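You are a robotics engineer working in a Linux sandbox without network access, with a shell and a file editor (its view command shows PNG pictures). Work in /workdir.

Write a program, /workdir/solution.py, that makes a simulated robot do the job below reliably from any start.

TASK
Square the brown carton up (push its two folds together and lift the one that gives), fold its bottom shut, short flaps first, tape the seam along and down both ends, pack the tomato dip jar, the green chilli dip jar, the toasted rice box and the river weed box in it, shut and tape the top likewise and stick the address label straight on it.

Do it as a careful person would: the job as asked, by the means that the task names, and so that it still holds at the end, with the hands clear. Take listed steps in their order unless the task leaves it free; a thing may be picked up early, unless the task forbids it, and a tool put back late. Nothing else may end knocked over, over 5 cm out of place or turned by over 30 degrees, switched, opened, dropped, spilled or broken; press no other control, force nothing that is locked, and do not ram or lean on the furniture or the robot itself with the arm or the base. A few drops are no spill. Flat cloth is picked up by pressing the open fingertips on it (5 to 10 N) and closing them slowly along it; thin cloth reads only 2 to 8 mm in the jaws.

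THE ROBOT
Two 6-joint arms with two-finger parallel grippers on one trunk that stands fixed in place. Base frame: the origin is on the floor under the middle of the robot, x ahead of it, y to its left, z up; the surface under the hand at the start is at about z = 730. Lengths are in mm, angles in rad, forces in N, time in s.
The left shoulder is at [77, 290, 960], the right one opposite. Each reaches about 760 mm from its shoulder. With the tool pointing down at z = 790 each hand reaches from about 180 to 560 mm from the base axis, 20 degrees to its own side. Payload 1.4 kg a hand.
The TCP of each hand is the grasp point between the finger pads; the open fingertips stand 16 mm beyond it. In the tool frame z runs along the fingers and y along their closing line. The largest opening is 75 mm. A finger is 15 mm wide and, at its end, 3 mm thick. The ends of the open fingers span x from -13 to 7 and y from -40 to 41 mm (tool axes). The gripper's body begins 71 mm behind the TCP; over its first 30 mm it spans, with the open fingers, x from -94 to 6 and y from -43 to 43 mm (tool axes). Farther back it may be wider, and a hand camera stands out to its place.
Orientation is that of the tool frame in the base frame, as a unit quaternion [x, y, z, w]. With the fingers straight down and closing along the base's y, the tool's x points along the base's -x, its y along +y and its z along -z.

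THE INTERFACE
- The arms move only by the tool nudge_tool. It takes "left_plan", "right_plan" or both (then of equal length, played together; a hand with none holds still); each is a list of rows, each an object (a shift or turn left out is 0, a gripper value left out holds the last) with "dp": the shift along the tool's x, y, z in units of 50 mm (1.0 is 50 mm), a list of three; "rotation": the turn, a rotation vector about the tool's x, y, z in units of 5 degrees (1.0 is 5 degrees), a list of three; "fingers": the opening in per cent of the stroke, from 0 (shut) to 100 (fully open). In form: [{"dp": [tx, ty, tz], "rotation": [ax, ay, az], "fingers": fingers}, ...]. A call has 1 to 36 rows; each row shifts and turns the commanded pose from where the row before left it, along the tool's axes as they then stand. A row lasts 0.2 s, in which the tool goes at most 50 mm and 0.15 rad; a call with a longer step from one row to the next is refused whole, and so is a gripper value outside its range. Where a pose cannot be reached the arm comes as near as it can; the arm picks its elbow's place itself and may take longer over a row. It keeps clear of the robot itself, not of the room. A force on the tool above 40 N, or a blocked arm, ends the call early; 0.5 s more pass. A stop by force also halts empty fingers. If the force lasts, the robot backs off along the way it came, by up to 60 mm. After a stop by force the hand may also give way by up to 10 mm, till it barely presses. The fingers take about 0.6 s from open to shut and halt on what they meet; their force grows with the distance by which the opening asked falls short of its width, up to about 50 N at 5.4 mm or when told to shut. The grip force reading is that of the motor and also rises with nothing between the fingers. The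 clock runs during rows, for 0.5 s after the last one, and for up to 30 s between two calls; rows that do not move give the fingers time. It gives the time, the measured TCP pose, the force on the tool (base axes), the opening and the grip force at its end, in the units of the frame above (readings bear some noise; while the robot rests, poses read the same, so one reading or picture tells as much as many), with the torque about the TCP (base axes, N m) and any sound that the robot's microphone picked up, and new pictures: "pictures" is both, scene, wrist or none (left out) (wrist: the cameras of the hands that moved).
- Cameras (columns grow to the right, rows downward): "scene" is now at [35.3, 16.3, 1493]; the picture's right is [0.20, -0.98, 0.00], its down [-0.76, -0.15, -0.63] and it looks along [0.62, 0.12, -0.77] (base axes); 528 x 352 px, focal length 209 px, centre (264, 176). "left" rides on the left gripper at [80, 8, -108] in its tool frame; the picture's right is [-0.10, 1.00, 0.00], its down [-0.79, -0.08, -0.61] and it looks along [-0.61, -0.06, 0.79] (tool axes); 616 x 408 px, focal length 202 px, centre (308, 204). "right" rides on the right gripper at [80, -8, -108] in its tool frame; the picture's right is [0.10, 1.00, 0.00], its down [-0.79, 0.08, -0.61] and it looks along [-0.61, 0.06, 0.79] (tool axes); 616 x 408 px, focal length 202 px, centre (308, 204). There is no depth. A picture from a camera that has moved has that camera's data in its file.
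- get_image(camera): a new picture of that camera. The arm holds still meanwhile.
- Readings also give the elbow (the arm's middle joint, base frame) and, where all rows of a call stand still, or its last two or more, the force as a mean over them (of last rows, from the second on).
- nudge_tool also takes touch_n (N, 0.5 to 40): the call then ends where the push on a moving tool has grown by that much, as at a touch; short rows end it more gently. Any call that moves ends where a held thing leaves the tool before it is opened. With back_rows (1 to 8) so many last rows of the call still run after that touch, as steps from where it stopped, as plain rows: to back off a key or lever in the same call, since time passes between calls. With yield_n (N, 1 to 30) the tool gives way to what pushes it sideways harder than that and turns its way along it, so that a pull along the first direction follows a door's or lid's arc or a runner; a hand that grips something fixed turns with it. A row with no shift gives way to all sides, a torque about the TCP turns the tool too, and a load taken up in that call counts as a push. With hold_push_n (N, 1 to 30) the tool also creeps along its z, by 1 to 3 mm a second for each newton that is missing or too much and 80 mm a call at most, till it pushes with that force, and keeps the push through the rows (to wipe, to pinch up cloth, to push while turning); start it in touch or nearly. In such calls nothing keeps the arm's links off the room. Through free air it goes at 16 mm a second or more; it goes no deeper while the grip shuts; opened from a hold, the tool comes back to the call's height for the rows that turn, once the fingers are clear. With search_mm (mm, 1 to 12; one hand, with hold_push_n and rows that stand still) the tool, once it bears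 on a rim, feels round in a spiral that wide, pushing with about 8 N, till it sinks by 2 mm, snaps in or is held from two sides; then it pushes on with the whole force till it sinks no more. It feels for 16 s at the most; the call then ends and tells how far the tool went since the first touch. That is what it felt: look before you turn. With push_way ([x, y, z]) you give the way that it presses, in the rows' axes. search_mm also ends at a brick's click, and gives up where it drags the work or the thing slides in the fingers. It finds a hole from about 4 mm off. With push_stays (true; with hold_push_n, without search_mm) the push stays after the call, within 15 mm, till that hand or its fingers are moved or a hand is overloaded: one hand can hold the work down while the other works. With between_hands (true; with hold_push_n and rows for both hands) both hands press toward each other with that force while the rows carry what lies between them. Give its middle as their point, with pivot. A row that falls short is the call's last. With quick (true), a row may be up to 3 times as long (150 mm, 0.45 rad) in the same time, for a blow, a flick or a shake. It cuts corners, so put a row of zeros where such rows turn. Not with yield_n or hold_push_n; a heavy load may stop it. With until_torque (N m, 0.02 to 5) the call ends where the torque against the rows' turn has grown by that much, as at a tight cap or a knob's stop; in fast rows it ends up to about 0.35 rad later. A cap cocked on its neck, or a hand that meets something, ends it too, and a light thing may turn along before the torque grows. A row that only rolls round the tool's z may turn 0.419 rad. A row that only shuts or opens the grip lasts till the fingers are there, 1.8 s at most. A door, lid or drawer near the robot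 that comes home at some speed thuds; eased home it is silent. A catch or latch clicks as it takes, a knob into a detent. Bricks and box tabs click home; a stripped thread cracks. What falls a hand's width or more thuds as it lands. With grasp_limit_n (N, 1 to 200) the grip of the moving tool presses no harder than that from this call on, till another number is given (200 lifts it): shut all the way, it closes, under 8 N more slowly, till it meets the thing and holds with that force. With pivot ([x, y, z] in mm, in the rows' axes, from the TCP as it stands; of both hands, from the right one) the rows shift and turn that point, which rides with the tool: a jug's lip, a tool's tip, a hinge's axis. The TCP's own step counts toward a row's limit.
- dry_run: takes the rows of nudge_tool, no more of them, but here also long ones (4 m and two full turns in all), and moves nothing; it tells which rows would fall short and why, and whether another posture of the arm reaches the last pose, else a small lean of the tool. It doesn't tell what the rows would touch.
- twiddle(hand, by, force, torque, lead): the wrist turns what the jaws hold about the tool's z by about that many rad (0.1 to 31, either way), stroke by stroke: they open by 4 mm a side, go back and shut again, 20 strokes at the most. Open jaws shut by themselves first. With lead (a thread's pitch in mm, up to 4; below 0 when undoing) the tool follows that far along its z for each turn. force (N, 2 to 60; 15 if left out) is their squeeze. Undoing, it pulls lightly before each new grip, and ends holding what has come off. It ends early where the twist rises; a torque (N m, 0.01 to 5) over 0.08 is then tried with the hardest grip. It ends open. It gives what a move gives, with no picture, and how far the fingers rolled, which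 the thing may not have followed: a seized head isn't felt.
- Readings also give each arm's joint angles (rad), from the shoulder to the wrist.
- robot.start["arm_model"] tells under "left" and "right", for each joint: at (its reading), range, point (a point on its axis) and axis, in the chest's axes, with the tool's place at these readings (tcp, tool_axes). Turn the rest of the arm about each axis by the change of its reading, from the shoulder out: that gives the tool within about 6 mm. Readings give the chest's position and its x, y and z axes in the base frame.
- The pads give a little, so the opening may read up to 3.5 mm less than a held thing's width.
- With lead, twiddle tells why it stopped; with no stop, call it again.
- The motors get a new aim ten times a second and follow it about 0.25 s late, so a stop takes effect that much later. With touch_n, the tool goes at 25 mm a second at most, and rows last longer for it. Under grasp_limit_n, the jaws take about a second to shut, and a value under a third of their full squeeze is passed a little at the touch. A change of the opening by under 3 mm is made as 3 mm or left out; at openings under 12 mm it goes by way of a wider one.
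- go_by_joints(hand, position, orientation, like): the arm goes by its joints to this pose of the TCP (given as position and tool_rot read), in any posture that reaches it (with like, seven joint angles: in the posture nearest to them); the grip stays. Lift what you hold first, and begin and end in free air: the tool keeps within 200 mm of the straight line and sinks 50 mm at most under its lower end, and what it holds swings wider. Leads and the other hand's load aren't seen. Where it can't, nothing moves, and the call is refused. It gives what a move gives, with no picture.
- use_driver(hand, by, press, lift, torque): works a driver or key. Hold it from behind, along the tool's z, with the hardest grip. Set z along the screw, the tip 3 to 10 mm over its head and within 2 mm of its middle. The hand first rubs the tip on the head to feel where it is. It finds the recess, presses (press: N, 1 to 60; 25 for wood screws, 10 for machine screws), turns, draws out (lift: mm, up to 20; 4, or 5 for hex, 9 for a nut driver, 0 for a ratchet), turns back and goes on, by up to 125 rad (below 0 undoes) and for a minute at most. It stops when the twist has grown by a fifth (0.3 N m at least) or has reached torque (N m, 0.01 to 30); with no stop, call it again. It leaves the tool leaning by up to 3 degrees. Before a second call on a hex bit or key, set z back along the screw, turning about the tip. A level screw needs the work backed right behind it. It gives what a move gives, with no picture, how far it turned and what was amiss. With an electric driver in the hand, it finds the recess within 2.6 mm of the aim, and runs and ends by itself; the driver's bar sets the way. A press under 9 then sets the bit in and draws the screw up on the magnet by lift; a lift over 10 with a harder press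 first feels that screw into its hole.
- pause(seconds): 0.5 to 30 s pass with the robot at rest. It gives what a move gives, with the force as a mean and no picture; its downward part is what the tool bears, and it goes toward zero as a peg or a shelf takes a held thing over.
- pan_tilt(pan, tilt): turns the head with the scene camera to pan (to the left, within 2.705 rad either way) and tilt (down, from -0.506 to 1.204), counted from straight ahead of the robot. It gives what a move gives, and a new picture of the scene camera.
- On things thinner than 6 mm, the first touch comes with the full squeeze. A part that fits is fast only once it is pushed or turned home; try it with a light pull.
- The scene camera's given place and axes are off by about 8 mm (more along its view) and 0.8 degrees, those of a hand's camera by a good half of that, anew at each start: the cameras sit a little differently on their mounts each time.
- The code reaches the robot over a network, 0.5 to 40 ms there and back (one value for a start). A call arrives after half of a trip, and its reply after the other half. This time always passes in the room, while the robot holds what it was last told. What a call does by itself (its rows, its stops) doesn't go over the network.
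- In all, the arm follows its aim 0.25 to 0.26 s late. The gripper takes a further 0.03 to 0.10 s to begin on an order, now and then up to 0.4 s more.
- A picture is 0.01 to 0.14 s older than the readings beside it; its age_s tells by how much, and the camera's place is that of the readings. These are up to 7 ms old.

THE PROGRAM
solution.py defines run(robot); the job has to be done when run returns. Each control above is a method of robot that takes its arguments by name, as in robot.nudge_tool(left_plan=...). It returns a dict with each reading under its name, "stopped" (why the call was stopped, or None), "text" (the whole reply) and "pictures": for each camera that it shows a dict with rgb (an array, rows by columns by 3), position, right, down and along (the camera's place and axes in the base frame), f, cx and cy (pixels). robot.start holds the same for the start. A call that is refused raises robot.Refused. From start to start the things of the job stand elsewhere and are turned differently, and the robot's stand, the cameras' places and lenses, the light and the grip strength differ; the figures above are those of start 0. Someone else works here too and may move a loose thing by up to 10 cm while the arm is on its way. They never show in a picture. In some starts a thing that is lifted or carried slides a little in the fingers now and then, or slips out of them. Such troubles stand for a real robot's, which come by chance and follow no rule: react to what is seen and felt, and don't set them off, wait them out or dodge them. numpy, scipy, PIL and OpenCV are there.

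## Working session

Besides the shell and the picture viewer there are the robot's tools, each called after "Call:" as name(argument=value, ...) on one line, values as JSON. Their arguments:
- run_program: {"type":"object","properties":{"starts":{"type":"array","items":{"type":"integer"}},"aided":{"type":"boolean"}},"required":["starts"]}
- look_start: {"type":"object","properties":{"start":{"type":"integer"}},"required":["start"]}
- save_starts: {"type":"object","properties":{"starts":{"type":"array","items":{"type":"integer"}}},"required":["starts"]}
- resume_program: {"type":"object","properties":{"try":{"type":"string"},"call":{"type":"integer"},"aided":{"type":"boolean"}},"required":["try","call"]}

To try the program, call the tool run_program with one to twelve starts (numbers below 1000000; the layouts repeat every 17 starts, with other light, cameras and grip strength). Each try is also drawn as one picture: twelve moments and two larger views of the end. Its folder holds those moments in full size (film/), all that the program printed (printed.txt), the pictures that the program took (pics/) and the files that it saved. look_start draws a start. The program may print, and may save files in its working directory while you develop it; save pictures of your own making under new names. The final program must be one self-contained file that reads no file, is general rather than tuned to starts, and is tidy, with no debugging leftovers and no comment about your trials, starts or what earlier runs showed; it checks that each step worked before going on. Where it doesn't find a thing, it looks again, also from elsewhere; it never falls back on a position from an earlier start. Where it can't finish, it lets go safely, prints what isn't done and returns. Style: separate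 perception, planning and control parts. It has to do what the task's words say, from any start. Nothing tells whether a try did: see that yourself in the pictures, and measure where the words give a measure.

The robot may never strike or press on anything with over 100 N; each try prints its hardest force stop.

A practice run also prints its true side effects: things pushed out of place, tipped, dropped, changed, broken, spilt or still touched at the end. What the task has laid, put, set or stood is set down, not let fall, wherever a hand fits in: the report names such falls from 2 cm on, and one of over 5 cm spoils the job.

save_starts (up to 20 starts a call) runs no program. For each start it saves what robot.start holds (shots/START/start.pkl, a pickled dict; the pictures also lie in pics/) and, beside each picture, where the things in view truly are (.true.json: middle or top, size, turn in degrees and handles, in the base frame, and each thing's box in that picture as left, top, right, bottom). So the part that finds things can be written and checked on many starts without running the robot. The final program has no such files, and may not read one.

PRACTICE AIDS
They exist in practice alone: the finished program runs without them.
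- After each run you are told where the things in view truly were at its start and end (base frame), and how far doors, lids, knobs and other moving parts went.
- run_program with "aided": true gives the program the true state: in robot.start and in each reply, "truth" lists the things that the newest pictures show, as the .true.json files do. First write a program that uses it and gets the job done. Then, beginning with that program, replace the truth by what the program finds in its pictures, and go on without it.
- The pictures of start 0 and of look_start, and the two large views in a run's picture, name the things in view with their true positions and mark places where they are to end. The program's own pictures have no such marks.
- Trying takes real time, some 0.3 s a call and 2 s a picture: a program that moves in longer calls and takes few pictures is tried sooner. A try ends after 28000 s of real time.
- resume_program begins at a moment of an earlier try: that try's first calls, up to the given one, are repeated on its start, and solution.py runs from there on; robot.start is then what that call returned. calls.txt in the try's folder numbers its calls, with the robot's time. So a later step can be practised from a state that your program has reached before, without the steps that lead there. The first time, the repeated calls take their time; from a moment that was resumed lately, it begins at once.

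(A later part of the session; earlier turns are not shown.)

Call:
run_program(starts=[51,52,54,55,56,57,59,60,61,62,63,65], aided=true)

```text
start 51: the program ran to its end; ended at 305 s after 217 calls; force stops 0; side effects: ct rice was dropped, not set down; picture: runs/124_start51/film.png
truly, at the start (base frame, mm): brown carton middle [455.0, -127.0, 732.0], turned -115.0 degrees; tomato dip jar middle [304.0, 63.0, 763.0], turned -94.0 degrees; brown carton inside top [417.0, -109.0, 808.0], turned -115.0 degrees; green chilli dip jar middle [357.0, 173.0, 763.0], turned 62.0 degrees; toasted rice box middle [507.0, 48.0, 750.0], turned -45.0 degrees; river weed box middle [459.0, 160.0, 747.0], turned -69.0 degrees; address label middle [656.0, 137.0, 805.0], turned -94.0 degrees; brown carton front bottom flap middle [377.0, -90.0, 732.0], turned to 0.0 degrees (shut 90.0, open 0.0); brown carton left bottom flap middle [393.0, -64.0, 738.0], turned to 0.0 degrees (shut 90.0, open 0.0); brown carton back bottom flap middle [313.0, -225.0, 741.0], turned to 0.0 degrees (shut 90.0, open 0.0); black die middle [416.0, 440.0, 742.0], turned -90.0 degrees; brown carton left wall middle [468.0, -100.0, 738.0], turned to 2.0 degrees (shut 90.0, open 0.0); brown carton back wall middle [391.0, -262.0, 741.0], turned to 178.0 degrees (shut 90.0, open 0.0); brass die middle [416.0, 360.0, 742.0], turned -90.0 degrees; brown carton left top flap middle [542.0, -135.0, 738.0], turned to 0.0 degrees (shut 90.0, open 0.0); brown carton front top flap middle [533.0, -164.0, 732.0], turned to 0.0 degrees (shut 90.0, open 0.0)
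truly, at the end (base frame, mm): brown carton middle [454.0, -126.0, 732.0], turned -116.0 degrees; tomato dip jar middle [365.0, 110.0, 756.0], turned -51.0 degrees; brown carton inside top [416.0, -108.0, 809.0], turned -116.0 degrees; green chilli dip jar middle [426.0, 227.0, 756.0], turned -83.0 degrees; toasted rice box middle [507.0, 41.0, 750.0], turned -75.0 degrees; river weed box middle [471.0, 156.0, 747.0], turned -69.0 degrees; address label middle [656.0, 137.0, 805.0], turned -94.0 degrees; black die middle [416.0, 440.0, 742.0], turned -90.0 degrees; brass die middle [416.0, 360.0, 742.0], turned -90.0 degrees; copper die middle [416.0, 280.0, 742.0], turned -90.0 degrees; wing nut middle [511.0, 440.0, 740.0], turned -90.0 degrees; wing nut middle [511.0, 365.0, 740.0], turned -90.0 degrees; red tape gun middle [434.0, -496.0, 779.0], turned 44.0 degrees; noodle press base middle [468.0, 630.0, 818.0], turned -90.0 degrees; hand wheel middle [511.0, 280.0, 737.0], turned -90.0 degrees
truly, parts that move: brown carton front bottom flap turns from 90 (shut) to 0 (open) degrees: 0 at the start, 0 to 0.1 on the way, 0.1 at the end; brown carton left bottom flap turns from 90 (shut) to 0 (open) degrees: 0 at the start, 0 to 0.1 on the way, 0.1 at the end; brown carton back bottom flap turns from 90 (shut) to 0 (open) degrees: 0 at the start, 0 to 0.3 on the way, 0.3 at the end; brown carton left wall turns from 90 (shut) to 0 (open) degrees: 2 at the start, 2 to 2 on the way, 2 at the end; brown carton back wall turns from 90 (shut) to 0 (open) degrees: 178 at the start, 178 to 178 on the way, 178 at the end; brown carton left top flap turns from 90 (shut) to 0 (open) degrees: 0 at the start, 0 to 0 on the way, 0 at the end; brown carton front top flap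 turns from 90 (shut) to 0 (open) degrees: 0 at the start, 0 to 0.3 on the way, 0.3 at the end; brown carton back top flap turns from 90 (shut) to 0 (open) degrees: 0 at the start, 0 to 0.9 on the way, 0.7 at the end
[57] == survey
[93] gun trouble a move ended early: stopped in row 3 (right hand): the held thing left the tool; the commanded pose is now the measured one
Trouble in getting clear: a move ended early: stopped in row 3 (right hand): the held thing left the tool; the commanded pose is now the measured one
Trouble in getting clear: the tape gun was not found
[138] DROP tomato h90 at [302.  64. 820.] ([365.0, 110.0, 756.0], -51.0, 90, None)
[159] DROP green  h90 at [355. 174. 820.] ([426.0, 227.0, 756.0], -83.0, 90, None)
[181] DROP toaste h90 at [505.  47. 820.] ([505.0, 44.0, 750.0], -47.0, 0, None)
[198] DROP toaste h150 at [504.  45. 880.] ([504.0, 45.0, 750.0], -57.0, 0, None)
[216] DROP toaste h195 at [503.  46. 925.] ([507.0, 41.0, 750.0], -75.0, 0, None)
calls 217

start 52: the program ran to its end; ended at 275 s after 200 calls; force stops 0; side effects: none; picture: runs/124_start52/film.png
truly, at the start (base frame, mm): brown carton middle [456.0, -158.0, 732.0], turned -71.0 degrees; tomato dip jar middle [393.0, 34.0, 763.0], turned -55.0 degrees; brown carton inside top [416.0, -172.0, 808.0], turned -71.0 degrees; green chilli dip jar middle [379.0, 140.0, 763.0], turned -137.0 degrees; toasted rice box middle [542.0, 31.0, 750.0], turned -97.0 degrees; river weed box middle [504.0, 117.0, 747.0], turned -79.0 degrees; address label middle [646.0, 74.0, 805.0], turned -97.0 degrees; brown carton left bottom flap middle [368.0, -156.0, 738.0], turned to 0.0 degrees (shut 90.0, open 0.0); brown carton front bottom flap middle [375.0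, -186.0, 732.0], turned to 0.0 degrees (shut 90.0, open 0.0); brown carton left wall middle [446.0, -129.0, 738.0], turned to 2.0 degrees (shut 90.0, open 0.0); brown carton back bottom flap middle [424.0, -328.0, 741.0], turned to 0.0 degrees (shut 90.0, open 0.0); brown carton back wall middle [505.0, -299.0, 741.0], turned to 178.0 degrees (shut 90.0, open 0.0); brown carton left top flap middle [524.0, -102.0, 738.0], turned to 0.0 degrees (shut 90.0, open 0.0); brown carton front top flap middle [538.0, -129.0, 732.0], turned to 0.0 degrees (shut 90.0, open 0.0); black die middle [466.0, 390.0, 742.0], turned -90.0 degrees; brown carton back top flap middle [587.0, -271.0, 741.0], turned to 0.0 degrees (shut 90.0, open 0.0)
truly, at the end (base frame, mm): brown carton middle [456.0, -158.0, 735.0], turned -71.0 degrees; tomato dip jar middle [450.0, 70.0, 756.0], turned -54.0 degrees; brown carton inside top [417.0, -174.0, 812.0], turned -71.0 degrees; green chilli dip jar middle [450.0, 144.0, 756.0], turned -91.0 degrees; toasted rice box middle [528.0, 36.0, 750.0], turned -102.0 degrees; river weed box middle [532.0, 136.0, 747.0], turned -78.0 degrees; address label middle [646.0, 74.0, 805.0], turned -97.0 degrees; black die middle [466.0, 390.0, 742.0], turned -90.0 degrees; brass die middle [466.0, 310.0, 742.0], turned -90.0 degrees; copper die middle [466.0, 230.0, 742.0], turned -90.0 degrees; noodle press base middle [518.0, 580.0, 818.0], turned -90.0 degrees; wing nut middle [561.0, 390.0, 740.0], turned -90.0 degrees; wing nut middle [561.0, 315.0, 740.0], turned -90.0 degrees
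truly, parts that move: brown carton left bottom flap turns from 90 (shut) to 0 (open) degrees: 0 at the start, 0 to 0 on the way, 0 at the end; brown carton front bottom flap turns from 90 (shut) to 0 (open) degrees: 0 at the start, 0 to 0 on the way, 0 at the end; brown carton left wall turns from 90 (shut) to 0 (open) degrees: 2 at the start, 2 to 2 on the way, 2 at the end; brown carton back bottom flap turns from 90 (shut) to 0 (open) degrees: 0 at the start, 0 to 0 on the way, 0 at the end; brown carton back wall turns from 90 (shut) to 0 (open) degrees: 178 at the start, 178 to 178 on the way, 178 at the end; brown carton left top flap turns from 90 (shut) to 0 (open) degrees: 0 at the start, 0 to 0 on the way, 0 at the end; brown carton front top flap turns from 90 (shut) to 0 (open) degrees: 0 at the start, 0 to 0.1 on the way, 0 at the end; brown carton back top flap turns from 90 (shut) to 0 (open) degrees: 0 at the start, 0 to 0 on the way, 0 at the end
[58] == survey
[97] DROP gun f0.75 at [ 555. -390.  863.] tilt 80 []
[113] DROP tomato h60 at [392.  34. 790.] ([394.0, 34.0, 763.0], -55.0, 0, None)
[132] DROP tomato h120 at [392.  34. 850.] ([450.0, 70.0, 756.0], -54.0, 90, None)
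[152] DROP green  h60 at [378. 139. 790.] ([450.0, 144.0, 756.0], -91.0, 90, None)
[177] DROP toaste h60 at [542.  30. 790.] ([536.0, 35.0, 750.0], -100.0, 0, None)
[191] good trouble a move ended early: stopped in row 2 (left hand): the held thing left the tool; the commanded pose is now the measured one
Trouble in getting clear: zero-size array to reduction operation maximum which has no identity
calls 200

start 54: the program ran to its end; ended at 357 s after 245 calls; force stops 0; side effects: ct gun on the floor; ct rice was dropped, not set down; picture: runs/124_start54/film.png
truly, at the start (base frame, mm): tomato dip jar middle [425.0, 74.0, 763.0], turned -155.0 degrees; brown carton inside top [481.0, -142.0, 808.0], turned -83.0 degrees; green chilli dip jar middle [373.0, 153.0, 763.0], turned 174.0 degrees; toasted rice box middle [674.0, -26.0, 750.0], turned 97.0 degrees; river weed box middle [474.0, 148.0, 747.0], turned -88.0 degrees; address label middle [617.0, 96.0, 805.0], turned -82.0 degrees; brown carton front bottom flap middle [437.0, -147.0, 732.0], turned to 0.0 degrees (shut 90.0, open 0.0); brown carton left bottom flap middle [438.0, -117.0, 738.0], turned to 0.0 degrees (shut 90.0, open 0.0); brown carton back bottom flap middle [455.0, -296.0, 741.0], turned to 0.0 degrees (shut 90.0, open 0.0); brown carton left wall middle [520.0, -107.0, 738.0], turned to 2.0 degrees (shut 90.0, open 0.0); brown carton back wall middle [541.0, -286.0, 741.0], turned to 178.0 degrees (shut 90.0, open 0.0); copper die middle [466.0, 280.0, 742.0], turned -90.0 degrees; brown carton left top flap middle [602.0, -97.0, 738.0], turned to 0.0 degrees (shut 90.0, open 0.0); brown carton front top flap middle [609.0, -127.0, 732.0], turned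 to 0.0 degrees (shut 90.0, open 0.0); brown carton back top flap middle [627.0, -276.0, 741.0], turned to 0.0 degrees (shut 90.0, open 0.0); brass die middle [466.0, 360.0, 742.0], turned -90.0 degrees
truly, at the end (base frame, mm): brown carton middle [514.0, -139.0, 732.0], turned -79.0 degrees; tomato dip jar middle [510.0, 39.0, 763.0], turned -156.0 degrees; brown carton inside top [473.0, -147.0, 808.0], turned -79.0 degrees; green chilli dip jar middle [393.0, 20.0, 756.0], turned 63.0 degrees; toasted rice box middle [664.0, -24.0, 750.0], turned 92.0 degrees; river weed box middle [489.0, 149.0, 747.0], turned -87.0 degrees; address label middle [617.0, 96.0, 805.0], turned -82.0 degrees; black die middle [466.0, 440.0, 742.0], turned -90.0 degrees; brass die middle [466.0, 360.0, 742.0], turned -90.0 degrees; copper die middle [466.0, 280.0, 742.0], turned -90.0 degrees; wing nut middle [561.0, 440.0, 740.0], turned -90.0 degrees; wing nut middle [561.0, 365.0, 740.0], turned -90.0 degrees; noodle press base middle [518.0, 630.0, 818.0], turned -90.0 degrees; hand wheel middle [561.0, 280.0, 737.0], turned -90.0 degrees
truly, parts that move: brown carton front bottom flap turns from 90 (shut) to 0 (open) degrees: 0 at the start, 0 to 0 on the way, 0 at the end; brown carton left bottom flap turns from 90 (shut) to 0 (open) degrees: 0 at the start, 0 to 0.1 on the way, 0.1 at the end; brown carton back bottom flap turns from 90 (shut) to 0 (open) degrees: 0 at the start, 0 to 0 on the way, 0 at the end; brown carton left wall turns from 90 (shut) to 0 (open) degrees: 2 at the start, 2 to 2 on the way, 2 at the end; brown carton back wall turns from 90 (shut) to 0 (open) degrees: 178 at the start, 178 to 178 on the way, 178 at the end; brown carton left top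 flap turns from 90 (shut) to 0 (open) degrees: 0 at the start, 0 to 0 on the way, 0 at the end; brown carton front top flap turns from 90 (shut) to 0 (open) degrees: 0 at the start, 0 to 0 on the way, 0 at the end; brown carton back top flap turns from 90 (shut) to 0 (open) degrees: 0 at the start, 0 to 0.4 on the way, 0.4 at the end
[65] == survey
[101] gun trouble a move ended early: stopped in row 5 (right hand): the held thing left the tool; the commanded pose is now the measured one
Trouble in getting clear: the tape gun was not found
[138] good trouble the grip missed the tomato dip jar
[162] DROP green  h60 at [369. 153. 790.] ([387.0, 150.0, 763.0], 173.0, 0, None)
[178] DROP green  h120 at [381. 151. 850.] ([393.0, 20.0, 756.0], 63.0, 90, None)
[200] DROP toaste h60 at [671. -24. 790.] ([669.0, -26.0, 750.0], 99.0, 0, None)
[223] DROP toaste h120 at [666. -24. 850.] ([664.0, -25.0, 750.0], 99.0, 0, None)
[239] DROP toaste h195 at [664. -23. 925.] ([664.0, -24.0, 750.0], 92.0, 0, None)
calls 245

start 55: the program ran to its end; ended at 203 s after 138 calls; force stops 0; side effects: none; picture: runs/124_start55/film.png
truly, at the start (base frame, mm): tomato dip jar middle [374.0, 17.0, 763.0], turned -14.0 degrees; brown carton inside top [462.0, -131.0, 808.0], turned -82.0 degrees; green chilli dip jar middle [457.0, 36.0, 763.0], turned -118.0 degrees; toasted rice box middle [697.0, -185.0, 750.0], turned 14.0 degrees; river weed box middle [583.0, 68.0, 747.0], turned -80.0 degrees; address label middle [690.0, 48.0, 805.0], turned -82.0 degrees; brown carton left bottom flap middle [418.0, -107.0, 738.0], turned to 0.0 degrees (shut 90.0, open 0.0); brown carton front bottom flap middle [418.0, -138.0, 732.0], turned to 0.0 degrees (shut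 90.0, open 0.0); brown carton back bottom flap middle [440.0, -286.0, 741.0], turned to 0.0 degrees (shut 90.0, open 0.0); brown carton left wall middle [499.0, -95.0, 738.0], turned to 2.0 degrees (shut 90.0, open 0.0); brown carton back wall middle [525.0, -273.0, 741.0], turned to 178.0 degrees (shut 90.0, open 0.0); brown carton left top flap middle [581.0, -83.0, 738.0], turned to 0.0 degrees (shut 90.0, open 0.0); brown carton front top flap middle [589.0, -113.0, 732.0], turned to 0.0 degrees (shut 90.0, open 0.0); copper die middle [516.0, 230.0, 742.0], turned -90.0 degrees; brown carton back top flap middle [611.0, -261.0, 741.0], turned to 0.0 degrees (shut 90.0, open 0.0); brass die middle [516.0, 310.0, 742.0], turned -90.0 degrees
truly, at the end (base frame, mm): brown carton middle [504.0, -125.0, 732.0], turned -82.0 degrees; tomato dip jar middle [407.0, 85.0, 756.0], turned -25.0 degrees; brown carton inside top [462.0, -131.0, 808.0], turned -82.0 degrees; green chilli dip jar middle [506.0, 87.0, 756.0], turned -47.0 degrees; toasted rice box middle [697.0, -185.0, 750.0], turned 14.0 degrees; river weed box middle [583.0, 68.0, 747.0], turned -80.0 degrees; address label middle [690.0, 48.0, 805.0], turned -82.0 degrees; black die middle [516.0, 390.0, 742.0], turned -90.0 degrees; brass die middle [516.0, 310.0, 742.0], turned -90.0 degrees; copper die middle [516.0, 230.0, 742.0], turned -90.0 degrees; noodle press base middle [568.0, 580.0, 818.0], turned -90.0 degrees
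truly, parts that move: brown carton left bottom flap turns from 90 (shut) to 0 (open) degrees: 0 at the start, 0 to 0 on the way, 0 at the end; brown carton front bottom flap turns from 90 (shut) to 0 (open) degrees: 0 at the start, 0 to 0 on the way, -0 at the end; brown carton back bottom flap turns from 90 (shut) to 0 (open) degrees: 0 at the start, 0 to 0 on the way, 0 at the end; brown carton left wall turns from 90 (shut) to 0 (open) degrees: 2 at the start, 2 to 2 on the way, 2 at the end; brown carton back wall turns from 90 (shut) to 0 (open) degrees: 178 at the start, 178 to 178 on the way, 178 at the end; brown carton left top flap turns from 90 (shut) to 0 (open) degrees: 0 at the start, 0 to 0 on the way, 0 at the end; brown carton front top flap turns from 90 (shut) to 0 (open) degrees: 0 at the start, 0 to 0 on the way, 0 at the end; brown carton back top flap turns from 90 (shut) to 0 (open) degrees: 0 at the start, 0 to 0 on the way, 0 at the end
[57] == survey
[95] DROP gun f0.75 at [ 569. -406.  852.] tilt 86 []
[112] DROP tomato h90 at [369.  16. 820.] ([407.0, 85.0, 756.0], -25.0, 90, None)
[133] DROP green  h90 at [453.  35. 820.] ([506.0, 87.0, 756.0], -47.0, 90, None)
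calls 138

start 56: the program ran to its end; ended at 274 s after 189 calls; force stops 0; side effects: none; picture: runs/124_start56/film.png
truly, at the start (base frame, mm): brown carton middle [442.0, -131.0, 732.0], turned -83.0 degrees; tomato dip jar middle [474.0, 133.0, 763.0], turned -75.0 degrees; brown carton inside top [400.0, -137.0, 808.0], turned -83.0 degrees; green chilli dip jar middle [381.0, 132.0, 763.0], turned -157.0 degrees; toasted rice box middle [627.0, 25.0, 750.0], turned 73.0 degrees; river weed box middle [582.0, 121.0, 747.0], turned -123.0 degrees; address label middle [736.0, 131.0, 805.0], turned -97.0 degrees; brown carton front bottom flap middle [356.0, -142.0, 732.0], turned to 0.0 degrees (shut 90.0, open 0.0); brown carton left bottom flap middle [356.0, -112.0, 738.0], turned to 0.0 degrees (shut 90.0, open 0.0); brown carton back bottom flap middle [376.0, -291.0, 741.0], turned to 0.0 degrees (shut 90.0, open 0.0); brown carton left wall middle [438.0, -101.0, 738.0], turned to 2.0 degrees (shut 90.0, open 0.0); brown carton back wall middle [461.0, -280.0, 741.0], turned to 178.0 degrees (shut 90.0, open 0.0); brown carton left top flap middle [520.0, -91.0, 738.0], turned to 0.0 degrees (shut 90.0, open 0.0); brown carton front top flap middle [528.0, -120.0, 732.0], turned to 0.0 degrees (shut 90.0, open 0.0); brown carton back top flap middle [547.0, -269.0, 741.0], turned to 0.0 degrees (shut 90.0, open 0.0); black die middle [516.0, 440.0, 742.0], turned -90.0 degrees
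truly, at the end (base frame, mm): brown carton middle [434.0, -125.0, 732.0], turned -84.0 degrees; tomato dip jar middle [532.0, 139.0, 768.0], turned -87.0 degrees; brown carton inside top [392.0, -130.0, 809.0], turned -84.0 degrees; green chilli dip jar middle [448.0, 106.0, 756.0], turned -112.0 degrees; toasted rice box middle [624.0, 24.0, 750.0], turned 74.0 degrees; river weed box middle [598.0, 118.0, 747.0], turned -124.0 degrees; address label middle [736.0, 131.0, 805.0], turned -97.0 degrees; black die middle [516.0, 440.0, 742.0], turned -90.0 degrees; brass die middle [516.0, 360.0, 742.0], turned -90.0 degrees; copper die middle [516.0, 280.0, 742.0], turned -90.0 degrees; brown carton back bottom flap middle [364.0, -283.0, 741.0], turned to 0.0 degrees (shut 90.0, open 0.0)
truly, parts that move: brown carton front bottom flap turns from 90 (shut) to 0 (open) degrees: 0 at the start, 0 to 0 on the way, 0 at the end; brown carton left bottom flap turns from 90 (shut) to 0 (open) degrees: 0 at the start, 0 to 0.1 on the way, 0.1 at the end; brown carton back bottom flap turns from 90 (shut) to 0 (open) degrees: 0 at the start, 0 to 0 on the way, 0 at the end; brown carton left wall turns from 90 (shut) to 0 (open) degrees: 2 at the start, 2 to 2 on the way, 2 at the end; brown carton back wall turns from 90 (shut) to 0 (open) degrees: 178 at the start, 178 to 178 on the way, 178 at the end; brown carton left top flap turns from 90 (shut) to 0 (open) degrees: 0 at the start, 0 to 0.2 on the way, 0.2 at the end; brown carton front top flap turns from 90 (shut) to 0 (open) degrees: 0 at the start, 0 to 0.1 on the way, 0.1 at the end; brown carton back top flap turns from 90 (shut) to 0 (open) degrees: 0 at the start, 0 to 0.8 on the way, 0.8 at the end
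[54] == survey
[92] DROP gun f1.0 at [ 628. -289.  958.] tilt 90 []
[109] DROP tomato h60 at [469. 132. 790.] ([479.0, 133.0, 763.0], -75.0, 0, None)
[127] DROP tomato h120 at [473. 132. 850.] ([532.0, 139.0, 768.0], -87.0, 50, None)
[146] DROP green  h60 at [376. 132. 790.] ([448.0, 106.0, 756.0], -112.0, 90, None)
[168] DROP toaste h60 at [623.  25. 790.] ([624.0, 24.0, 750.0], 74.0, 0, None)
[181] good trouble the grip missed the toasted rice box
Trouble in getting clear: zero-size array to reduction operation maximum which has no identity
calls 189

start 57: the program ran to its end; ended at 223 s after 159 calls; force stops 0; side effects: none; picture: runs/124_start57/film.png
truly, at the start (base frame, mm): brown carton middle [508.0, -167.0, 732.0], turned -94.0 degrees; tomato dip jar middle [419.0, 20.0, 763.0], turned 50.0 degrees; brown carton inside top [466.0, -164.0, 808.0], turned -94.0 degrees; green chilli dip jar middle [428.0, 117.0, 763.0], turned -171.0 degrees; toasted rice box middle [609.0, 23.0, 750.0], turned -126.0 degrees; river weed box middle [553.0, 143.0, 747.0], turned -113.0 degrees; address label middle [710.0, 74.0, 805.0], turned -90.0 degrees; brown carton front bottom flap middle [421.0, -161.0, 732.0], turned to 0.0 degrees (shut 90.0, open 0.0); brown carton left bottom flap middle [427.0, -131.0, 738.0], turned to 0.0 degrees (shut 90.0, open 0.0); brown carton back bottom flap middle [412.0, -311.0, 741.0], turned to 0.0 degrees (shut 90.0, open 0.0); brown carton left wall middle [510.0, -136.0, 738.0], turned to 2.0 degrees (shut 90.0, open 0.0); brown carton back wall middle [498.0, -316.0, 741.0], turned to 178.0 degrees (shut 90.0, open 0.0); black die middle [516.0, 390.0, 742.0], turned -90.0 degrees; brown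 carton left top flap middle [592.0, -142.0, 738.0], turned to 0.0 degrees (shut 90.0, open 0.0); brown carton front top flap middle [594.0, -172.0, 732.0], turned to 0.0 degrees (shut 90.0, open 0.0); brown carton back top flap middle [584.0, -322.0, 741.0], turned to 0.0 degrees (shut 90.0, open 0.0)
truly, at the end (base frame, mm): brown carton middle [507.0, -167.0, 735.0], turned -94.0 degrees; tomato dip jar middle [504.0, -7.0, 756.0], turned 57.0 degrees; brown carton inside top [465.0, -167.0, 812.0], turned -94.0 degrees; green chilli dip jar middle [494.0, 71.0, 756.0], turned -125.0 degrees; toasted rice box middle [609.0, 23.0, 750.0], turned -126.0 degrees; river weed box middle [553.0, 143.0, 747.0], turned -113.0 degrees; address label middle [710.0, 74.0, 805.0], turned -90.0 degrees; black die middle [516.0, 390.0, 742.0], turned -90.0 degrees; brass die middle [516.0, 310.0, 742.0], turned -90.0 degrees; copper die middle [516.0, 230.0, 742.0], turned -90.0 degrees; brown carton right bottom flap middle [414.0, -341.0, 732.0], turned to 0.1 degrees (shut 90.0, open 0.0); noodle press base middle [568.0, 580.0, 818.0], turned -90.0 degrees
truly, parts that move: brown carton front bottom flap turns from 90 (shut) to 0 (open) degrees: 0 at the start, 0 to 0 on the way, -0 at the end; brown carton left bottom flap turns from 90 (shut) to 0 (open) degrees: 0 at the start, 0 to 0 on the way, 0 at the end; brown carton back bottom flap turns from 90 (shut) to 0 (open) degrees: 0 at the start, 0 to 0.1 on the way, 0.1 at the end; brown carton left wall turns from 90 (shut) to 0 (open) degrees: 2 at the start, 2 to 2 on the way, 2 at the end; brown carton back wall turns from 90 (shut) to 0 (open) degrees: 178 at the start, 178 to 178 on the way, 178 at the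 end; brown carton left top flap turns from 90 (shut) to 0 (open) degrees: 0 at the start, 0 to 0 on the way, -0 at the end; brown carton front top flap turns from 90 (shut) to 0 (open) degrees: 0 at the start, 0 to 0.1 on the way, 0.1 at the end; brown carton back top flap turns from 90 (shut) to 0 (open) degrees: 0 at the start, 0 to 0.5 on the way, 0.5 at the end
[57] == survey
[97] DROP gun f0.5 at [ 554. -418.  829.] tilt 53 []
[114] DROP tomato h90 at [415.  20. 820.] ([432.0, 35.0, 763.0], 49.0, 0, None)
[130] DROP tomato h150 at [425.  34. 880.] ([504.0, -7.0, 756.0], 57.0, 90, None)
[152] DROP green  h90 at [424. 117. 820.] ([494.0, 71.0, 756.0], -125.0, 90, None)
calls 159

start 59: the program ran to its end; ended at 262 s after 180 calls; force stops 0; side effects: ct chilli was dropped, not set down; picture: runs/124_start59/film.png
truly, at the start (base frame, mm): tomato dip jar middle [387.0, 80.0, 763.0], turned -70.0 degrees; brown carton inside top [511.0, -120.0, 808.0], turned -124.0 degrees; green chilli dip jar middle [360.0, -62.0, 763.0], turned 80.0 degrees; toasted rice box middle [393.0, 167.0, 750.0], turned -78.0 degrees; river weed box middle [544.0, 153.0, 747.0], turned -171.0 degrees; address label middle [695.0, 117.0, 805.0], turned -74.0 degrees; brown carton back bottom flap middle [391.0, -220.0, 741.0], turned to 0.0 degrees (shut 90.0, open 0.0); brown carton right bottom flap middle [378.0, -248.0, 734.0], turned to -0.0 degrees (shut 90.0, open 0.0); brown carton back wall middle [463.0, -268.0, 741.0], turned to 178.0 degrees (shut 90.0, open 0.0); brown carton front bottom flap middle [474.0, -95.0, 732.0], turned to 0.0 degrees (shut 90.0, open 0.0); brown carton left bottom flap middle [494.0, -73.0, 738.0], turned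 to 0.0 degrees (shut 90.0, open 0.0); brown carton left wall middle [563.0, -118.0, 738.0], turned to 2.0 degrees (shut 90.0, open 0.0); brown carton back top flap middle [535.0, -316.0, 741.0], turned to 0.0 degrees (shut 90.0, open 0.0); black die middle [466.0, 440.0, 742.0], turned -90.0 degrees; brass die middle [466.0, 360.0, 742.0], turned -90.0 degrees; brown carton front top flap middle [618.0, -191.0, 732.0], turned to 0.0 degrees (shut 90.0, open 0.0)
truly, at the end (base frame, mm): tomato dip jar middle [507.0, 231.0, 756.0], turned -103.0 degrees; brown carton inside top [523.0, -128.0, 809.0], turned -128.0 degrees; green chilli dip jar middle [447.0, -53.0, 758.0], turned 81.0 degrees; toasted rice box middle [382.0, 210.0, 750.0], turned -81.0 degrees; river weed box middle [553.0, 155.0, 747.0], turned -179.0 degrees; address label middle [695.0, 117.0, 805.0], turned -74.0 degrees; black die middle [466.0, 440.0, 742.0], turned -90.0 degrees; brass die middle [466.0, 360.0, 742.0], turned -90.0 degrees; copper die middle [466.0, 281.0, 742.0], turned -90.0 degrees; wing nut middle [561.0, 440.0, 740.0], turned -90.0 degrees; wing nut middle [561.0, 365.0, 740.0], turned -90.0 degrees; noodle press base middle [518.0, 630.0, 818.0], turned -90.0 degrees; hand wheel middle [561.0, 280.0, 737.0], turned -90.0 degrees
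truly, parts that move: brown carton back bottom flap turns from 90 (shut) to 0 (open) degrees: 0 at the start, 0 to 0.1 on the way, 0.1 at the end; brown carton right bottom flap turns from 90 (shut) to 0 (open) degrees: -0 at the start, -0 to 0.2 on the way, 0.2 at the end; brown carton back wall turns from 90 (shut) to 0 (open) degrees: 178 at the start, 178 to 178 on the way, 178 at the end; brown carton front bottom flap turns from 90 (shut) to 0 (open) degrees: 0 at the start, 0 to 0.1 on the way, -0 at the end; brown carton left bottom flap turns from 90 (shut) to 0 (open) degrees: 0 at the start, 0 to 0.4 on the way, 0.4 at the end; brown carton left wall turns from 90 (shut) to 0 (open) degrees: 2 at the start, 2 to 2 on the way, 2 at the end; brown carton back top flap turns from 90 (shut) to 0 (open) degrees: 0 at the start, 0 to 0.8 on the way, 0.5 at the end; brown carton front top flap turns from 90 (shut) to 0 (open) degrees: 0 at the start, 0 to 0 on the way, -0 at the end
[57] == survey
[97] DROP gun f1.0 at [ 621. -289.  880.] tilt 90 []
[114] DROP tomato h90 at [386.  82. 820.] ([455.0, 33.0, 756.0], -134.0, 97, None)
[138] DROP green  h90 at [338. -87. 820.] ([356.0, -76.0, 763.0], 53.0, 0, None)
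[158] DROP green  h150 at [382. -64. 880.] ([448.0, -52.0, 758.0], 80.0, 85, None)
[173] good trouble the grip missed the toasted rice box
Trouble in getting clear: zero-size array to reduction operation maximum which has no identity
calls 180

start 60: the program ran to its end; ended at 386 s after 265 calls; force stops 0; side effects: ct rice was dropped, not set down; ct chilli was dropped, not set down; picture: runs/124_start60/film.png
truly, at the start (base frame, mm): brown carton middle [495.0, -106.0, 732.0], turned -90.0 degrees; tomato dip jar middle [373.0, 111.0, 763.0], turned -58.0 degrees; brown carton inside top [453.0, -106.0, 808.0], turned -90.0 degrees; green chilli dip jar middle [665.0, 9.0, 763.0], turned 110.0 degrees; toasted rice box middle [557.0, 68.0, 750.0], turned 3.0 degrees; river weed box middle [488.0, 149.0, 747.0], turned -91.0 degrees; address label middle [660.0, 124.0, 805.0], turned -90.0 degrees; brown carton back bottom flap middle [409.0, -256.0, 741.0], turned to 0.0 degrees (shut 90.0, open 0.0); brown carton back wall middle [495.0, -256.0, 741.0], turned to 178.0 degrees (shut 90.0, open 0.0); brown carton front bottom flap middle [409.0, -106.0, 732.0], turned to 0.0 degrees (shut 90.0, open 0.0); brown carton left bottom flap middle [413.0, -76.0, 738.0], turned to 0.0 degrees (shut 90.0, open 0.0); brown carton left wall middle [495.0, -76.0, 738.0], turned to 2.0 degrees (shut 90.0, open 0.0); black die middle [466.0, 440.0, 742.0], turned -90.0 degrees; brown carton back top flap middle [581.0, -256.0, 741.0], turned to 0.0 degrees (shut 90.0, open 0.0); brass die middle [466.0, 360.0, 742.0], turned -90.0 degrees; brown carton front top flap middle [581.0, -106.0, 732.0], turned to 0.0 degrees (shut 90.0, open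 0.0)
truly, at the end (base frame, mm): brown carton middle [491.0, -102.0, 732.0], turned -88.0 degrees; tomato dip jar middle [455.0, 74.0, 756.0], turned -131.0 degrees; brown carton inside top [449.0, -103.0, 809.0], turned -88.0 degrees; green chilli dip jar middle [715.0, 30.0, 756.0], turned 116.0 degrees; toasted rice box middle [540.0, 90.0, 750.0], turned -7.0 degrees; river weed box middle [487.0, 152.0, 747.0], turned -88.0 degrees; address label middle [660.0, 124.0, 805.0], turned -90.0 degrees; black die middle [466.0, 440.0, 742.0], turned -90.0 degrees; brass die middle [466.0, 360.0, 742.0], turned -90.0 degrees; copper die middle [466.0, 280.0, 742.0], turned -90.0 degrees; wing nut middle [561.0, 440.0, 740.0], turned -90.0 degrees; wing nut middle [561.0, 365.0, 740.0], turned -90.0 degrees; noodle press base middle [518.0, 630.0, 818.0], turned -90.0 degrees; hand wheel middle [561.0, 280.0, 737.0], turned -90.0 degrees
truly, parts that move: brown carton back bottom flap turns from 90 (shut) to 0 (open) degrees: 0 at the start, 0 to 0 on the way, 0 at the end; brown carton back wall turns from 90 (shut) to 0 (open) degrees: 178 at the start, 178 to 178 on the way, 178 at the end; brown carton front bottom flap turns from 90 (shut) to 0 (open) degrees: 0 at the start, -0.1 to 0 on the way, -0.1 at the end; brown carton left bottom flap turns from 90 (shut) to 0 (open) degrees: 0 at the start, 0 to 0.1 on the way, 0.1 at the end; brown carton left wall turns from 90 (shut) to 0 (open) degrees: 2 at the start, 2 to 2 on the way, 2 at the end; brown carton back top flap turns from 90 (shut) to 0 (open) degrees: 0 at the start, 0 to 0.4 on the way, 0.4 at the end; brown carton front top flap turns from 90 (shut) to 0 (open) degrees: 0 at the start, 0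 to 0.1 on the way, 0.1 at the end; brown carton left top flap turns from 90 (shut) to 0 (open) degrees: 0 at the start, 0 to 0.1 on the way, 0.1 at the end
[57] == survey
[96] DROP gun f0.5 at [ 546. -424.  856.] tilt 58 []
[111] DROP tomato h60 at [372. 111. 790.] ([380.0, 110.0, 763.0], -59.0, 0, None)
[129] DROP tomato h120 at [378. 109. 850.] ([455.0, 74.0, 756.0], -131.0, 97, None)
[161] DROP green  h60 at [664.   6. 790.] ([651.0, 0.0, 763.0], 110.0, 0, None)
[183] DROP green  h120 at [651.  -1. 850.] ([671.0, 5.0, 763.0], 110.0, 0, None)
[204] DROP green  h195 at [665.   3. 925.] ([715.0, 30.0, 756.0], 116.0, 90, None)
[227] DROP toaste h60 at [556.  66. 790.] ([553.0, 71.0, 750.0], 4.0, 0, None)
[245] DROP toaste h120 at [553.  69. 850.] ([553.0, 72.0, 750.0], 5.0, 0, None)
[264] DROP toaste h195 at [553.  70. 925.] ([540.0, 90.0, 750.0], -7.0, 0, None)
calls 265

start 61: the program ran to its end; ended at 266 s after 189 calls; force stops 0; side effects: ct rice was dropped, not set down; picture: runs/124_start61/film.png
truly, at the start (base frame, mm): brown carton middle [426.0, -116.0, 732.0], turned -83.0 degrees; tomato dip jar middle [320.0, 80.0, 763.0], turned -3.0 degrees; brown carton inside top [384.0, -120.0, 808.0], turned -83.0 degrees; green chilli dip jar middle [367.0, 161.0, 763.0], turned 76.0 degrees; toasted rice box middle [422.0, 60.0, 750.0], turned 99.0 degrees; river weed box middle [491.0, 151.0, 747.0], turned -38.0 degrees; address label middle [589.0, 92.0, 805.0], turned -86.0 degrees; brown carton left bottom flap middle [340.0, -95.0, 738.0], turned to 0.0 degrees (shut 90.0, open 0.0); brown carton front bottom flap middle [340.0, -126.0, 732.0], turned to 0.0 degrees (shut 90.0, open 0.0); brown carton left wall middle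 [422.0, -86.0, 738.0], turned to 2.0 degrees (shut 90.0, open 0.0); brown carton back bottom flap middle [357.0, -275.0, 741.0], turned to 0.0 degrees (shut 90.0, open 0.0); copper die middle [416.0, 280.0, 742.0], turned -90.0 degrees; brown carton back wall middle [443.0, -264.0, 741.0], turned to 178.0 degrees (shut 90.0, open 0.0); brown carton left top flap middle [504.0, -76.0, 738.0], turned to 0.0 degrees (shut 90.0, open 0.0); brown carton front top flap middle [511.0, -105.0, 732.0], turned to 0.0 degrees (shut 90.0, open 0.0); brass die middle [416.0, 360.0, 742.0], turned -90.0 degrees
truly, at the end (base frame, mm): brown carton middle [424.0, -116.0, 735.0], turned -83.0 degrees; tomato dip jar middle [372.0, 116.0, 756.0], turned -76.0 degrees; brown carton inside top [383.0, -124.0, 812.0], turned -83.0 degrees; green chilli dip jar middle [435.0, 173.0, 756.0], turned 75.0 degrees; toasted rice box middle [420.0, 68.0, 750.0], turned 106.0 degrees; river weed box middle [499.0, 146.0, 747.0], turned -28.0 degrees; address label middle [589.0, 92.0, 805.0], turned -86.0 degrees; black die middle [416.0, 440.0, 742.0], turned -90.0 degrees; brass die middle [416.0, 360.0, 742.0], turned -90.0 degrees; copper die middle [416.0, 280.0, 742.0], turned -90.0 degrees; wing nut middle [511.0, 440.0, 740.0], turned -90.0 degrees; wing nut middle [511.0, 365.0, 740.0], turned -90.0 degrees; noodle press base middle [468.0, 630.0, 818.0], turned -90.0 degrees; hand wheel middle [511.0, 280.0, 737.0], turned -90.0 degrees; brown carton back bottom flap middle [357.0, -275.0, 739.0], turned to 0.0 degrees (shut 90.0, open 0.0)
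truly, parts that move: brown carton left bottom flap turns from 90 (shut) to 0 (open) degrees: 0 at the start, 0 to 0 on the way, 0 at the end; brown carton front bottom flap turns from 90 (shut) to 0 (open) degrees: 0 at the start, 0 to 0 on the way, -0 at the end; brown carton left wall turns from 90 (shut) to 0 (open) degrees: 2 at the start, 2 to 2 on the way, 2 at the end; brown carton back bottom flap turns from 90 (shut) to 0 (open) degrees: 0 at the start, 0 to 0 on the way, 0 at the end; brown carton back wall turns from 90 (shut) to 0 (open) degrees: 178 at the start, 178 to 178 on the way, 178 at the end; brown carton left top flap turns from 90 (shut) to 0 (open) degrees: 0 at the start, 0 to 0 on the way, -0 at the end; brown carton front top flap turns from 90 (shut) to 0 (open) degrees: 0 at the start, 0 to 0.1 on the way, 0.1 at the end; brown carton back top flap turns from 90 (shut) to 0 (open) degrees: 0 at the start, 0 to 0.4 on the way, 0.4 at the end
[56] == survey
[95] DROP gun f0.75 at [ 569. -364.  858.] tilt 87 []
[111] DROP tomato h90 at [316.  81. 820.] ([378.0, 102.0, 756.0], -101.0, 97, None)
[133] DROP green  h90 at [362. 162. 820.] ([435.0, 173.0, 756.0], 75.0, 90, None)
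[154] DROP toaste h90 at [419.  62. 820.] ([421.0, 63.0, 750.0], 103.0, 0, None)
[170] DROP toaste h150 at [419.  65. 880.] ([419.0, 66.0, 750.0], 104.0, 0, None)
[188] DROP toaste h195 at [416.  68. 925.] ([420.0, 68.0, 750.0], 106.0, 0, None)
calls 189

start 62: the program ran to its end; ended at 316 s after 227 calls; force stops 0; side effects: ct tomato was dropped, not set down; picture: runs/124_start62/film.png
truly, at the start (base frame, mm): brown carton middle [400.0, -66.0, 732.0], turned -88.0 degrees; tomato dip jar middle [496.0, 73.0, 763.0], turned 179.0 degrees; brown carton inside top [358.0, -68.0, 808.0], turned -88.0 degrees; green chilli dip jar middle [398.0, 101.0, 763.0], turned 28.0 degrees; toasted rice box middle [643.0, -155.0, 750.0], turned -161.0 degrees; river weed box middle [568.0, 162.0, 747.0], turned 66.0 degrees; address label middle [669.0, 131.0, 805.0], turned -85.0 degrees; brown carton front bottom flap middle [314.0, -69.0, 732.0], turned to 0.0 degrees (shut 90.0, open 0.0); brown carton left bottom flap middle [316.0, -39.0, 738.0], turned to 0.0 degrees (shut 90.0, open 0.0); brown carton back bottom flap middle [319.0, -219.0, 741.0], turned to 0.0 degrees (shut 90.0, open 0.0); brown carton left wall middle [399.0, -36.0, 738.0], turned to 2.0 degrees (shut 90.0, open 0.0); brown carton back wall middle [405.0, -216.0, 741.0], turned to 178.0 degrees (shut 90.0, open 0.0); brown carton left top flap middle [481.0, -33.0, 738.0], turned to 0.0 degrees (shut 90.0, open 0.0); brown carton front top flap middle [486.0, -63.0, 732.0], turned to 0.0 degrees (shut 90.0, open 0.0); brown carton back top flap middle [492.0, -213.0, 741.0], turned to 0.0 degrees (shut 90.0, open 0.0); black die middle [466.0, 440.0, 742.0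], turned -90.0 degrees
truly, at the end (base frame, mm): brown carton middle [400.0, -66.0, 732.0], turned -88.0 degrees; tomato dip jar middle [585.0, 29.0, 756.0], turned -117.0 degrees; brown carton inside top [358.0, -68.0, 809.0], turned -88.0 degrees; green chilli dip jar middle [514.0, 129.0, 756.0], turned -130.0 degrees; toasted rice box middle [644.0, -148.0, 750.0], turned -152.0 degrees; river weed box middle [568.0, 163.0, 747.0], turned 66.0 degrees; address label middle [669.0, 131.0, 805.0], turned -85.0 degrees; black die middle [466.0, 440.0, 742.0], turned -90.0 degrees; brass die middle [466.0, 360.0, 742.0], turned -90.0 degrees; copper die middle [466.0, 280.0, 742.0], turned -90.0 degrees; wing nut middle [561.0, 440.0, 740.0], turned -90.0 degrees; wing nut middle [561.0, 365.0, 740.0], turned -90.0 degrees; noodle press base middle [518.0, 630.0, 818.0], turned -90.0 degrees; hand wheel middle [561.0, 280.0, 737.0], turned -90.0 degrees
truly, parts that move: brown carton front bottom flap turns from 90 (shut) to 0 (open) degrees: 0 at the start, 0 to 0 on the way, 0 at the end; brown carton left bottom flap turns from 90 (shut) to 0 (open) degrees: 0 at the start, 0 to 0 on the way, 0 at the end; brown carton back bottom flap turns from 90 (shut) to 0 (open) degrees: 0 at the start, 0 to 0 on the way, 0 at the end; brown carton left wall turns from 90 (shut) to 0 (open) degrees: 2 at the start, 2 to 2 on the way, 2 at the end; brown carton back wall turns from 90 (shut) to 0 (open) degrees: 178 at the start, 178 to 178 on the way, 178 at the end; brown carton left top flap turns from 90 (shut) to 0 (open) degrees: 0 at the start, 0 to 0.4 on the way, 0.4 at the end; brown carton front top flap turns from 90 (shut) to 0 (open) degrees: 0 at the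 start, 0 to 0 on the way, -0 at the end; brown carton back top flap turns from 90 (shut) to 0 (open) degrees: 0 at the start, 0 to 0 on the way, 0 at the end
[55] == survey
[91] DROP gun f1.0 at [ 623. -290.  955.] tilt 89 []
[109] DROP tomato h60 at [491.  73. 790.] ([499.0, 73.0, 763.0], 179.0, 0, None)
[128] DROP tomato h120 at [491.  73. 850.] ([520.0, 66.0, 763.0], 178.0, 0, None)
[146] DROP tomato h195 at [509.  66. 925.] ([585.0, 29.0, 756.0], -117.0, 90, None)
[166] DROP green  h60 at [393. 102. 790.] ([406.0, 100.0, 763.0], 28.0, 0, None)
[182] DROP green  h120 at [398. 100. 850.] ([514.0, 129.0, 756.0], -130.0, 97, None)
[205] DROP toaste h60 at [ 638. -154.  790.] ([639.0, -154.0, 750.0], -155.0, 0, None)
[218] good trouble a move ended early: stopped in row 5 (right hand): the held thing left the tool; the commanded pose is now the measured one
Trouble in getting clear: zero-size array to reduction operation maximum which has no identity
calls 227

start 63: the program ran to its end; ended at 267 s after 191 calls; force stops 0; side effects: ct rice was dropped, not set down; picture: runs/124_start63/film.png
truly, at the start (base frame, mm): brown carton middle [420.0, -143.0, 732.0], turned -69.0 degrees; tomato dip jar middle [396.0, 89.0, 763.0], turned 56.0 degrees; brown carton inside top [381.0, -158.0, 808.0], turned -69.0 degrees; green chilli dip jar middle [366.0, 186.0, 763.0], turned -10.0 degrees; toasted rice box middle [593.0, 24.0, 750.0], turned 136.0 degrees; river weed box middle [609.0, 167.0, 747.0], turned -173.0 degrees; address label middle [687.0, 130.0, 805.0], turned -91.0 degrees; brown carton left bottom flap middle [332.0, -144.0, 738.0], turned to 0.0 degrees (shut 90.0, open 0.0); brown carton front bottom flap middle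 [339.0, -174.0, 732.0], turned to 0.0 degrees (shut 90.0, open 0.0); brown carton left wall middle [410.0, -115.0, 738.0], turned to 2.0 degrees (shut 90.0, open 0.0); brown carton left top flap middle [487.0, -86.0, 738.0], turned to 0.0 degrees (shut 90.0, open 0.0); brown carton front top flap middle [501.0, -113.0, 732.0], turned to 0.0 degrees (shut 90.0, open 0.0); black die middle [466.0, 440.0, 742.0], turned -90.0 degrees; brown carton back bottom flap middle [392.0, -314.0, 741.0], turned to 0.0 degrees (shut 90.0, open 0.0); brass die middle [466.0, 360.0, 742.0], turned -90.0 degrees; brown carton back wall middle [473.0, -284.0, 741.0], turned to 178.0 degrees (shut 90.0, open 0.0)
truly, at the end (base frame, mm): brown carton middle [419.0, -144.0, 735.0], turned -69.0 degrees; tomato dip jar middle [355.0, 51.0, 763.0], turned 59.0 degrees; brown carton inside top [381.0, -161.0, 812.0], turned -69.0 degrees; green chilli dip jar middle [436.0, 149.0, 756.0], turned 61.0 degrees; toasted rice box middle [591.0, 24.0, 750.0], turned 137.0 degrees; river weed box middle [609.0, 167.0, 747.0], turned -173.0 degrees; address label middle [687.0, 130.0, 805.0], turned -91.0 degrees; black die middle [466.0, 440.0, 742.0], turned -90.0 degrees; brass die middle [466.0, 360.0, 742.0], turned -90.0 degrees; copper die middle [466.0, 280.0, 742.0], turned -90.0 degrees; wing nut middle [561.0, 440.0, 740.0], turned -90.0 degrees; wing nut middle [561.0, 365.0, 740.0], turned -90.0 degrees; noodle press base middle [518.0, 630.0, 818.0], turned -90.0 degrees; brown carton back bottom flap middle [392.0, -315.0, 739.0], turned to 0.0 degrees (shut 90.0, open 0.0); hand wheel middle [561.0, 280.0, 737.0], turned -90.0 degrees
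truly, parts that move: brown carton left bottom flap turns from 90 (shut) to 0 (open) degrees: 0 at the start, 0 to 0 on the way, 0 at the end; brown carton front bottom flap turns from 90 (shut) to 0 (open) degrees: 0 at the start, 0 to 0 on the way, 0 at the end; brown carton left wall turns from 90 (shut) to 0 (open) degrees: 2 at the start, 2 to 2 on the way, 2 at the end; brown carton left top flap turns from 90 (shut) to 0 (open) degrees: 0 at the start, 0 to 0 on the way, 0 at the end; brown carton front top flap turns from 90 (shut) to 0 (open) degrees: 0 at the start, 0 to 0 on the way, -0 at the end; brown carton back bottom flap turns from 90 (shut) to 0 (open) degrees: 0 at the start, 0 to 0 on the way, 0 at the end; brown carton back wall turns from 90 (shut) to 0 (open) degrees: 178 at the start, 178 to 178 on the way, 178 at the end; brown carton back top flap turns from 90 (shut) to 0 (open) degrees: 0 at the start, 0 to 0 on the way, 0 at the end
[56] == survey
[95] DROP gun f0.5 at [ 457. -450.  829.] tilt 51 []
[107] good trouble the grip missed the tomato dip jar
[134] DROP green  h90 at [364. 186. 820.] ([436.0, 149.0, 756.0], 61.0, 90, None)
[156] DROP toaste h90 at [590.  23. 820.] ([591.0, 22.0, 750.0], 136.0, 0, None)
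[173] DROP toaste h150 at [589.  21. 880.] ([592.0, 24.0, 750.0], 138.0, 0, None)
[190] DROP toaste h195 at [590.  23. 925.] ([591.0, 24.0, 750.0], 137.0, 0, None)
calls 191

start 65: the program ran to its end; ended at 383 s after 240 calls; force stops 0; side effects: ct rice was dropped, not set down; picture: runs/124_start65/film.png
truly, at the start (base frame, mm): tomato dip jar middle [422.0, 52.0, 763.0], turned 105.0 degrees; brown carton inside top [573.0, -69.0, 808.0], turned -177.0 degrees; green chilli dip jar middle [386.0, 187.0, 763.0], turned -35.0 degrees; toasted rice box middle [510.0, 74.0, 750.0], turned -90.0 degrees; river weed box middle [500.0, 178.0, 747.0], turned 92.0 degrees; address label middle [660.0, 124.0, 805.0], turned -90.0 degrees; brown carton right bottom flap middle [391.0, -39.0, 734.0], turned to -0.0 degrees (shut 90.0, open 0.0); brown carton right wall middle [396.0, -121.0, 734.0], turned to 2.0 degrees (shut 90.0, open 0.0); brown carton back bottom flap middle [421.0, -33.0, 741.0], turned to 0.0 degrees (shut 90.0, open 0.0); brown carton back wall middle [426.0, -120.0, 741.0], turned to 178.0 degrees (shut 90.0, open 0.0); copper die middle [466.0, 280.0, 742.0], turned -90.0 degrees; brown carton back top flap middle [431.0, -206.0, 741.0], turned to 0.0 degrees (shut 90.0, open 0.0); brass die middle [466.0, 360.0, 742.0], turned -90.0 degrees; hand wheel middle [561.0, 280.0, 737.0], turned -90.0 degrees; brown carton front bottom flap middle [571.0, -24.0, 732.0], turned to 0.0 degrees (shut 90.0, open 0.0); brown carton left bottom flap middle [601.0, -27.0, 738.0], turned to 0.0 degrees (shut 90.0, open 0.0)
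truly, at the end (base frame, mm): tomato dip jar middle [440.0, 71.0, 760.0], turned 30.0 degrees; brown carton inside top [525.0, -37.0, 809.0], turned 174.0 degrees; green chilli dip jar middle [440.0, 144.0, 756.0], turned 75.0 degrees; toasted rice box middle [517.0, 90.0, 750.0], turned -82.0 degrees; river weed box middle [528.0, 177.0, 747.0], turned 94.0 degrees; address label middle [660.0, 124.0, 805.0], turned -90.0 degrees; black die middle [466.0, 440.0, 742.0], turned -90.0 degrees; brass die middle [466.0, 360.0, 742.0], turned -90.0 degrees; copper die middle [466.0, 280.0, 742.0], turned -90.0 degrees; wing nut middle [561.0, 440.0, 740.0], turned -90.0 degrees; wing nut middle [561.0, 365.0, 740.0], turned -90.0 degrees; noodle press base middle [518.0, 630.0, 818.0], turned -90.0 degrees; hand wheel middle [561.0, 280.0, 737.0], turned -90.0 degrees
truly, parts that move: brown carton right bottom flap turns from 90 (shut) to 0 (open) degrees: -0 at the start, -0 to -0 on the way, -0 at the end; brown carton right wall turns from 90 (shut) to 0 (open) degrees: 2 at the start, 2 to 2 on the way, 2 at the end; brown carton back bottom flap turns from 90 (shut) to 0 (open) degrees: 0 at the start, 0 to 0.5 on the way, 0.5 at the end; brown carton back wall turns from 90 (shut) to 0 (open) degrees: 178 at the start, 178 to 178 on the way, 178 at the end; brown carton back top flap turns from 90 (shut) to 0 (open) degrees: 0 at the start, 0 to 0 on the way, 0 at the end; brown carton front bottom flap turns from 90 (shut) to 0 (open) degrees: 0 at the start, 0 to 0.2 on the way, 0.2 at the end; brown carton left bottom flap turns from 90 (shut) to 0 (open) degrees: 0 at the start, 0 to 0 on the way, 0 at the end; brown carton left top flap turns from 90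 (shut) to 0 (open) degrees: 0 at the start, 0 to 0.7 on the way, 0.5 at the end
[55] == survey
[93] DROP gun f1.0 at [ 619. -290.  881.] tilt 89 []
[112] DROP tomato h90 at [417.  87. 820.] ([449.0, 73.0, 760.0], 23.0, 81, None)
[132] DROP green  h90 at [386. 186. 820.] ([440.0, 141.0, 756.0], 76.0, 90, None)
[164] DROP toaste h90 at [510.  73. 820.] ([512.0, 84.0, 750.0], -95.0, 0, None)
[196] DROP toaste h150 at [515.  83. 880.] ([511.0, 89.0, 750.0], -88.0, 0, None)
[231] DROP toaste h195 at [514.  90. 925.] ([517.0, 90.0, 750.0], -82.0, 0, None)
calls 240
```

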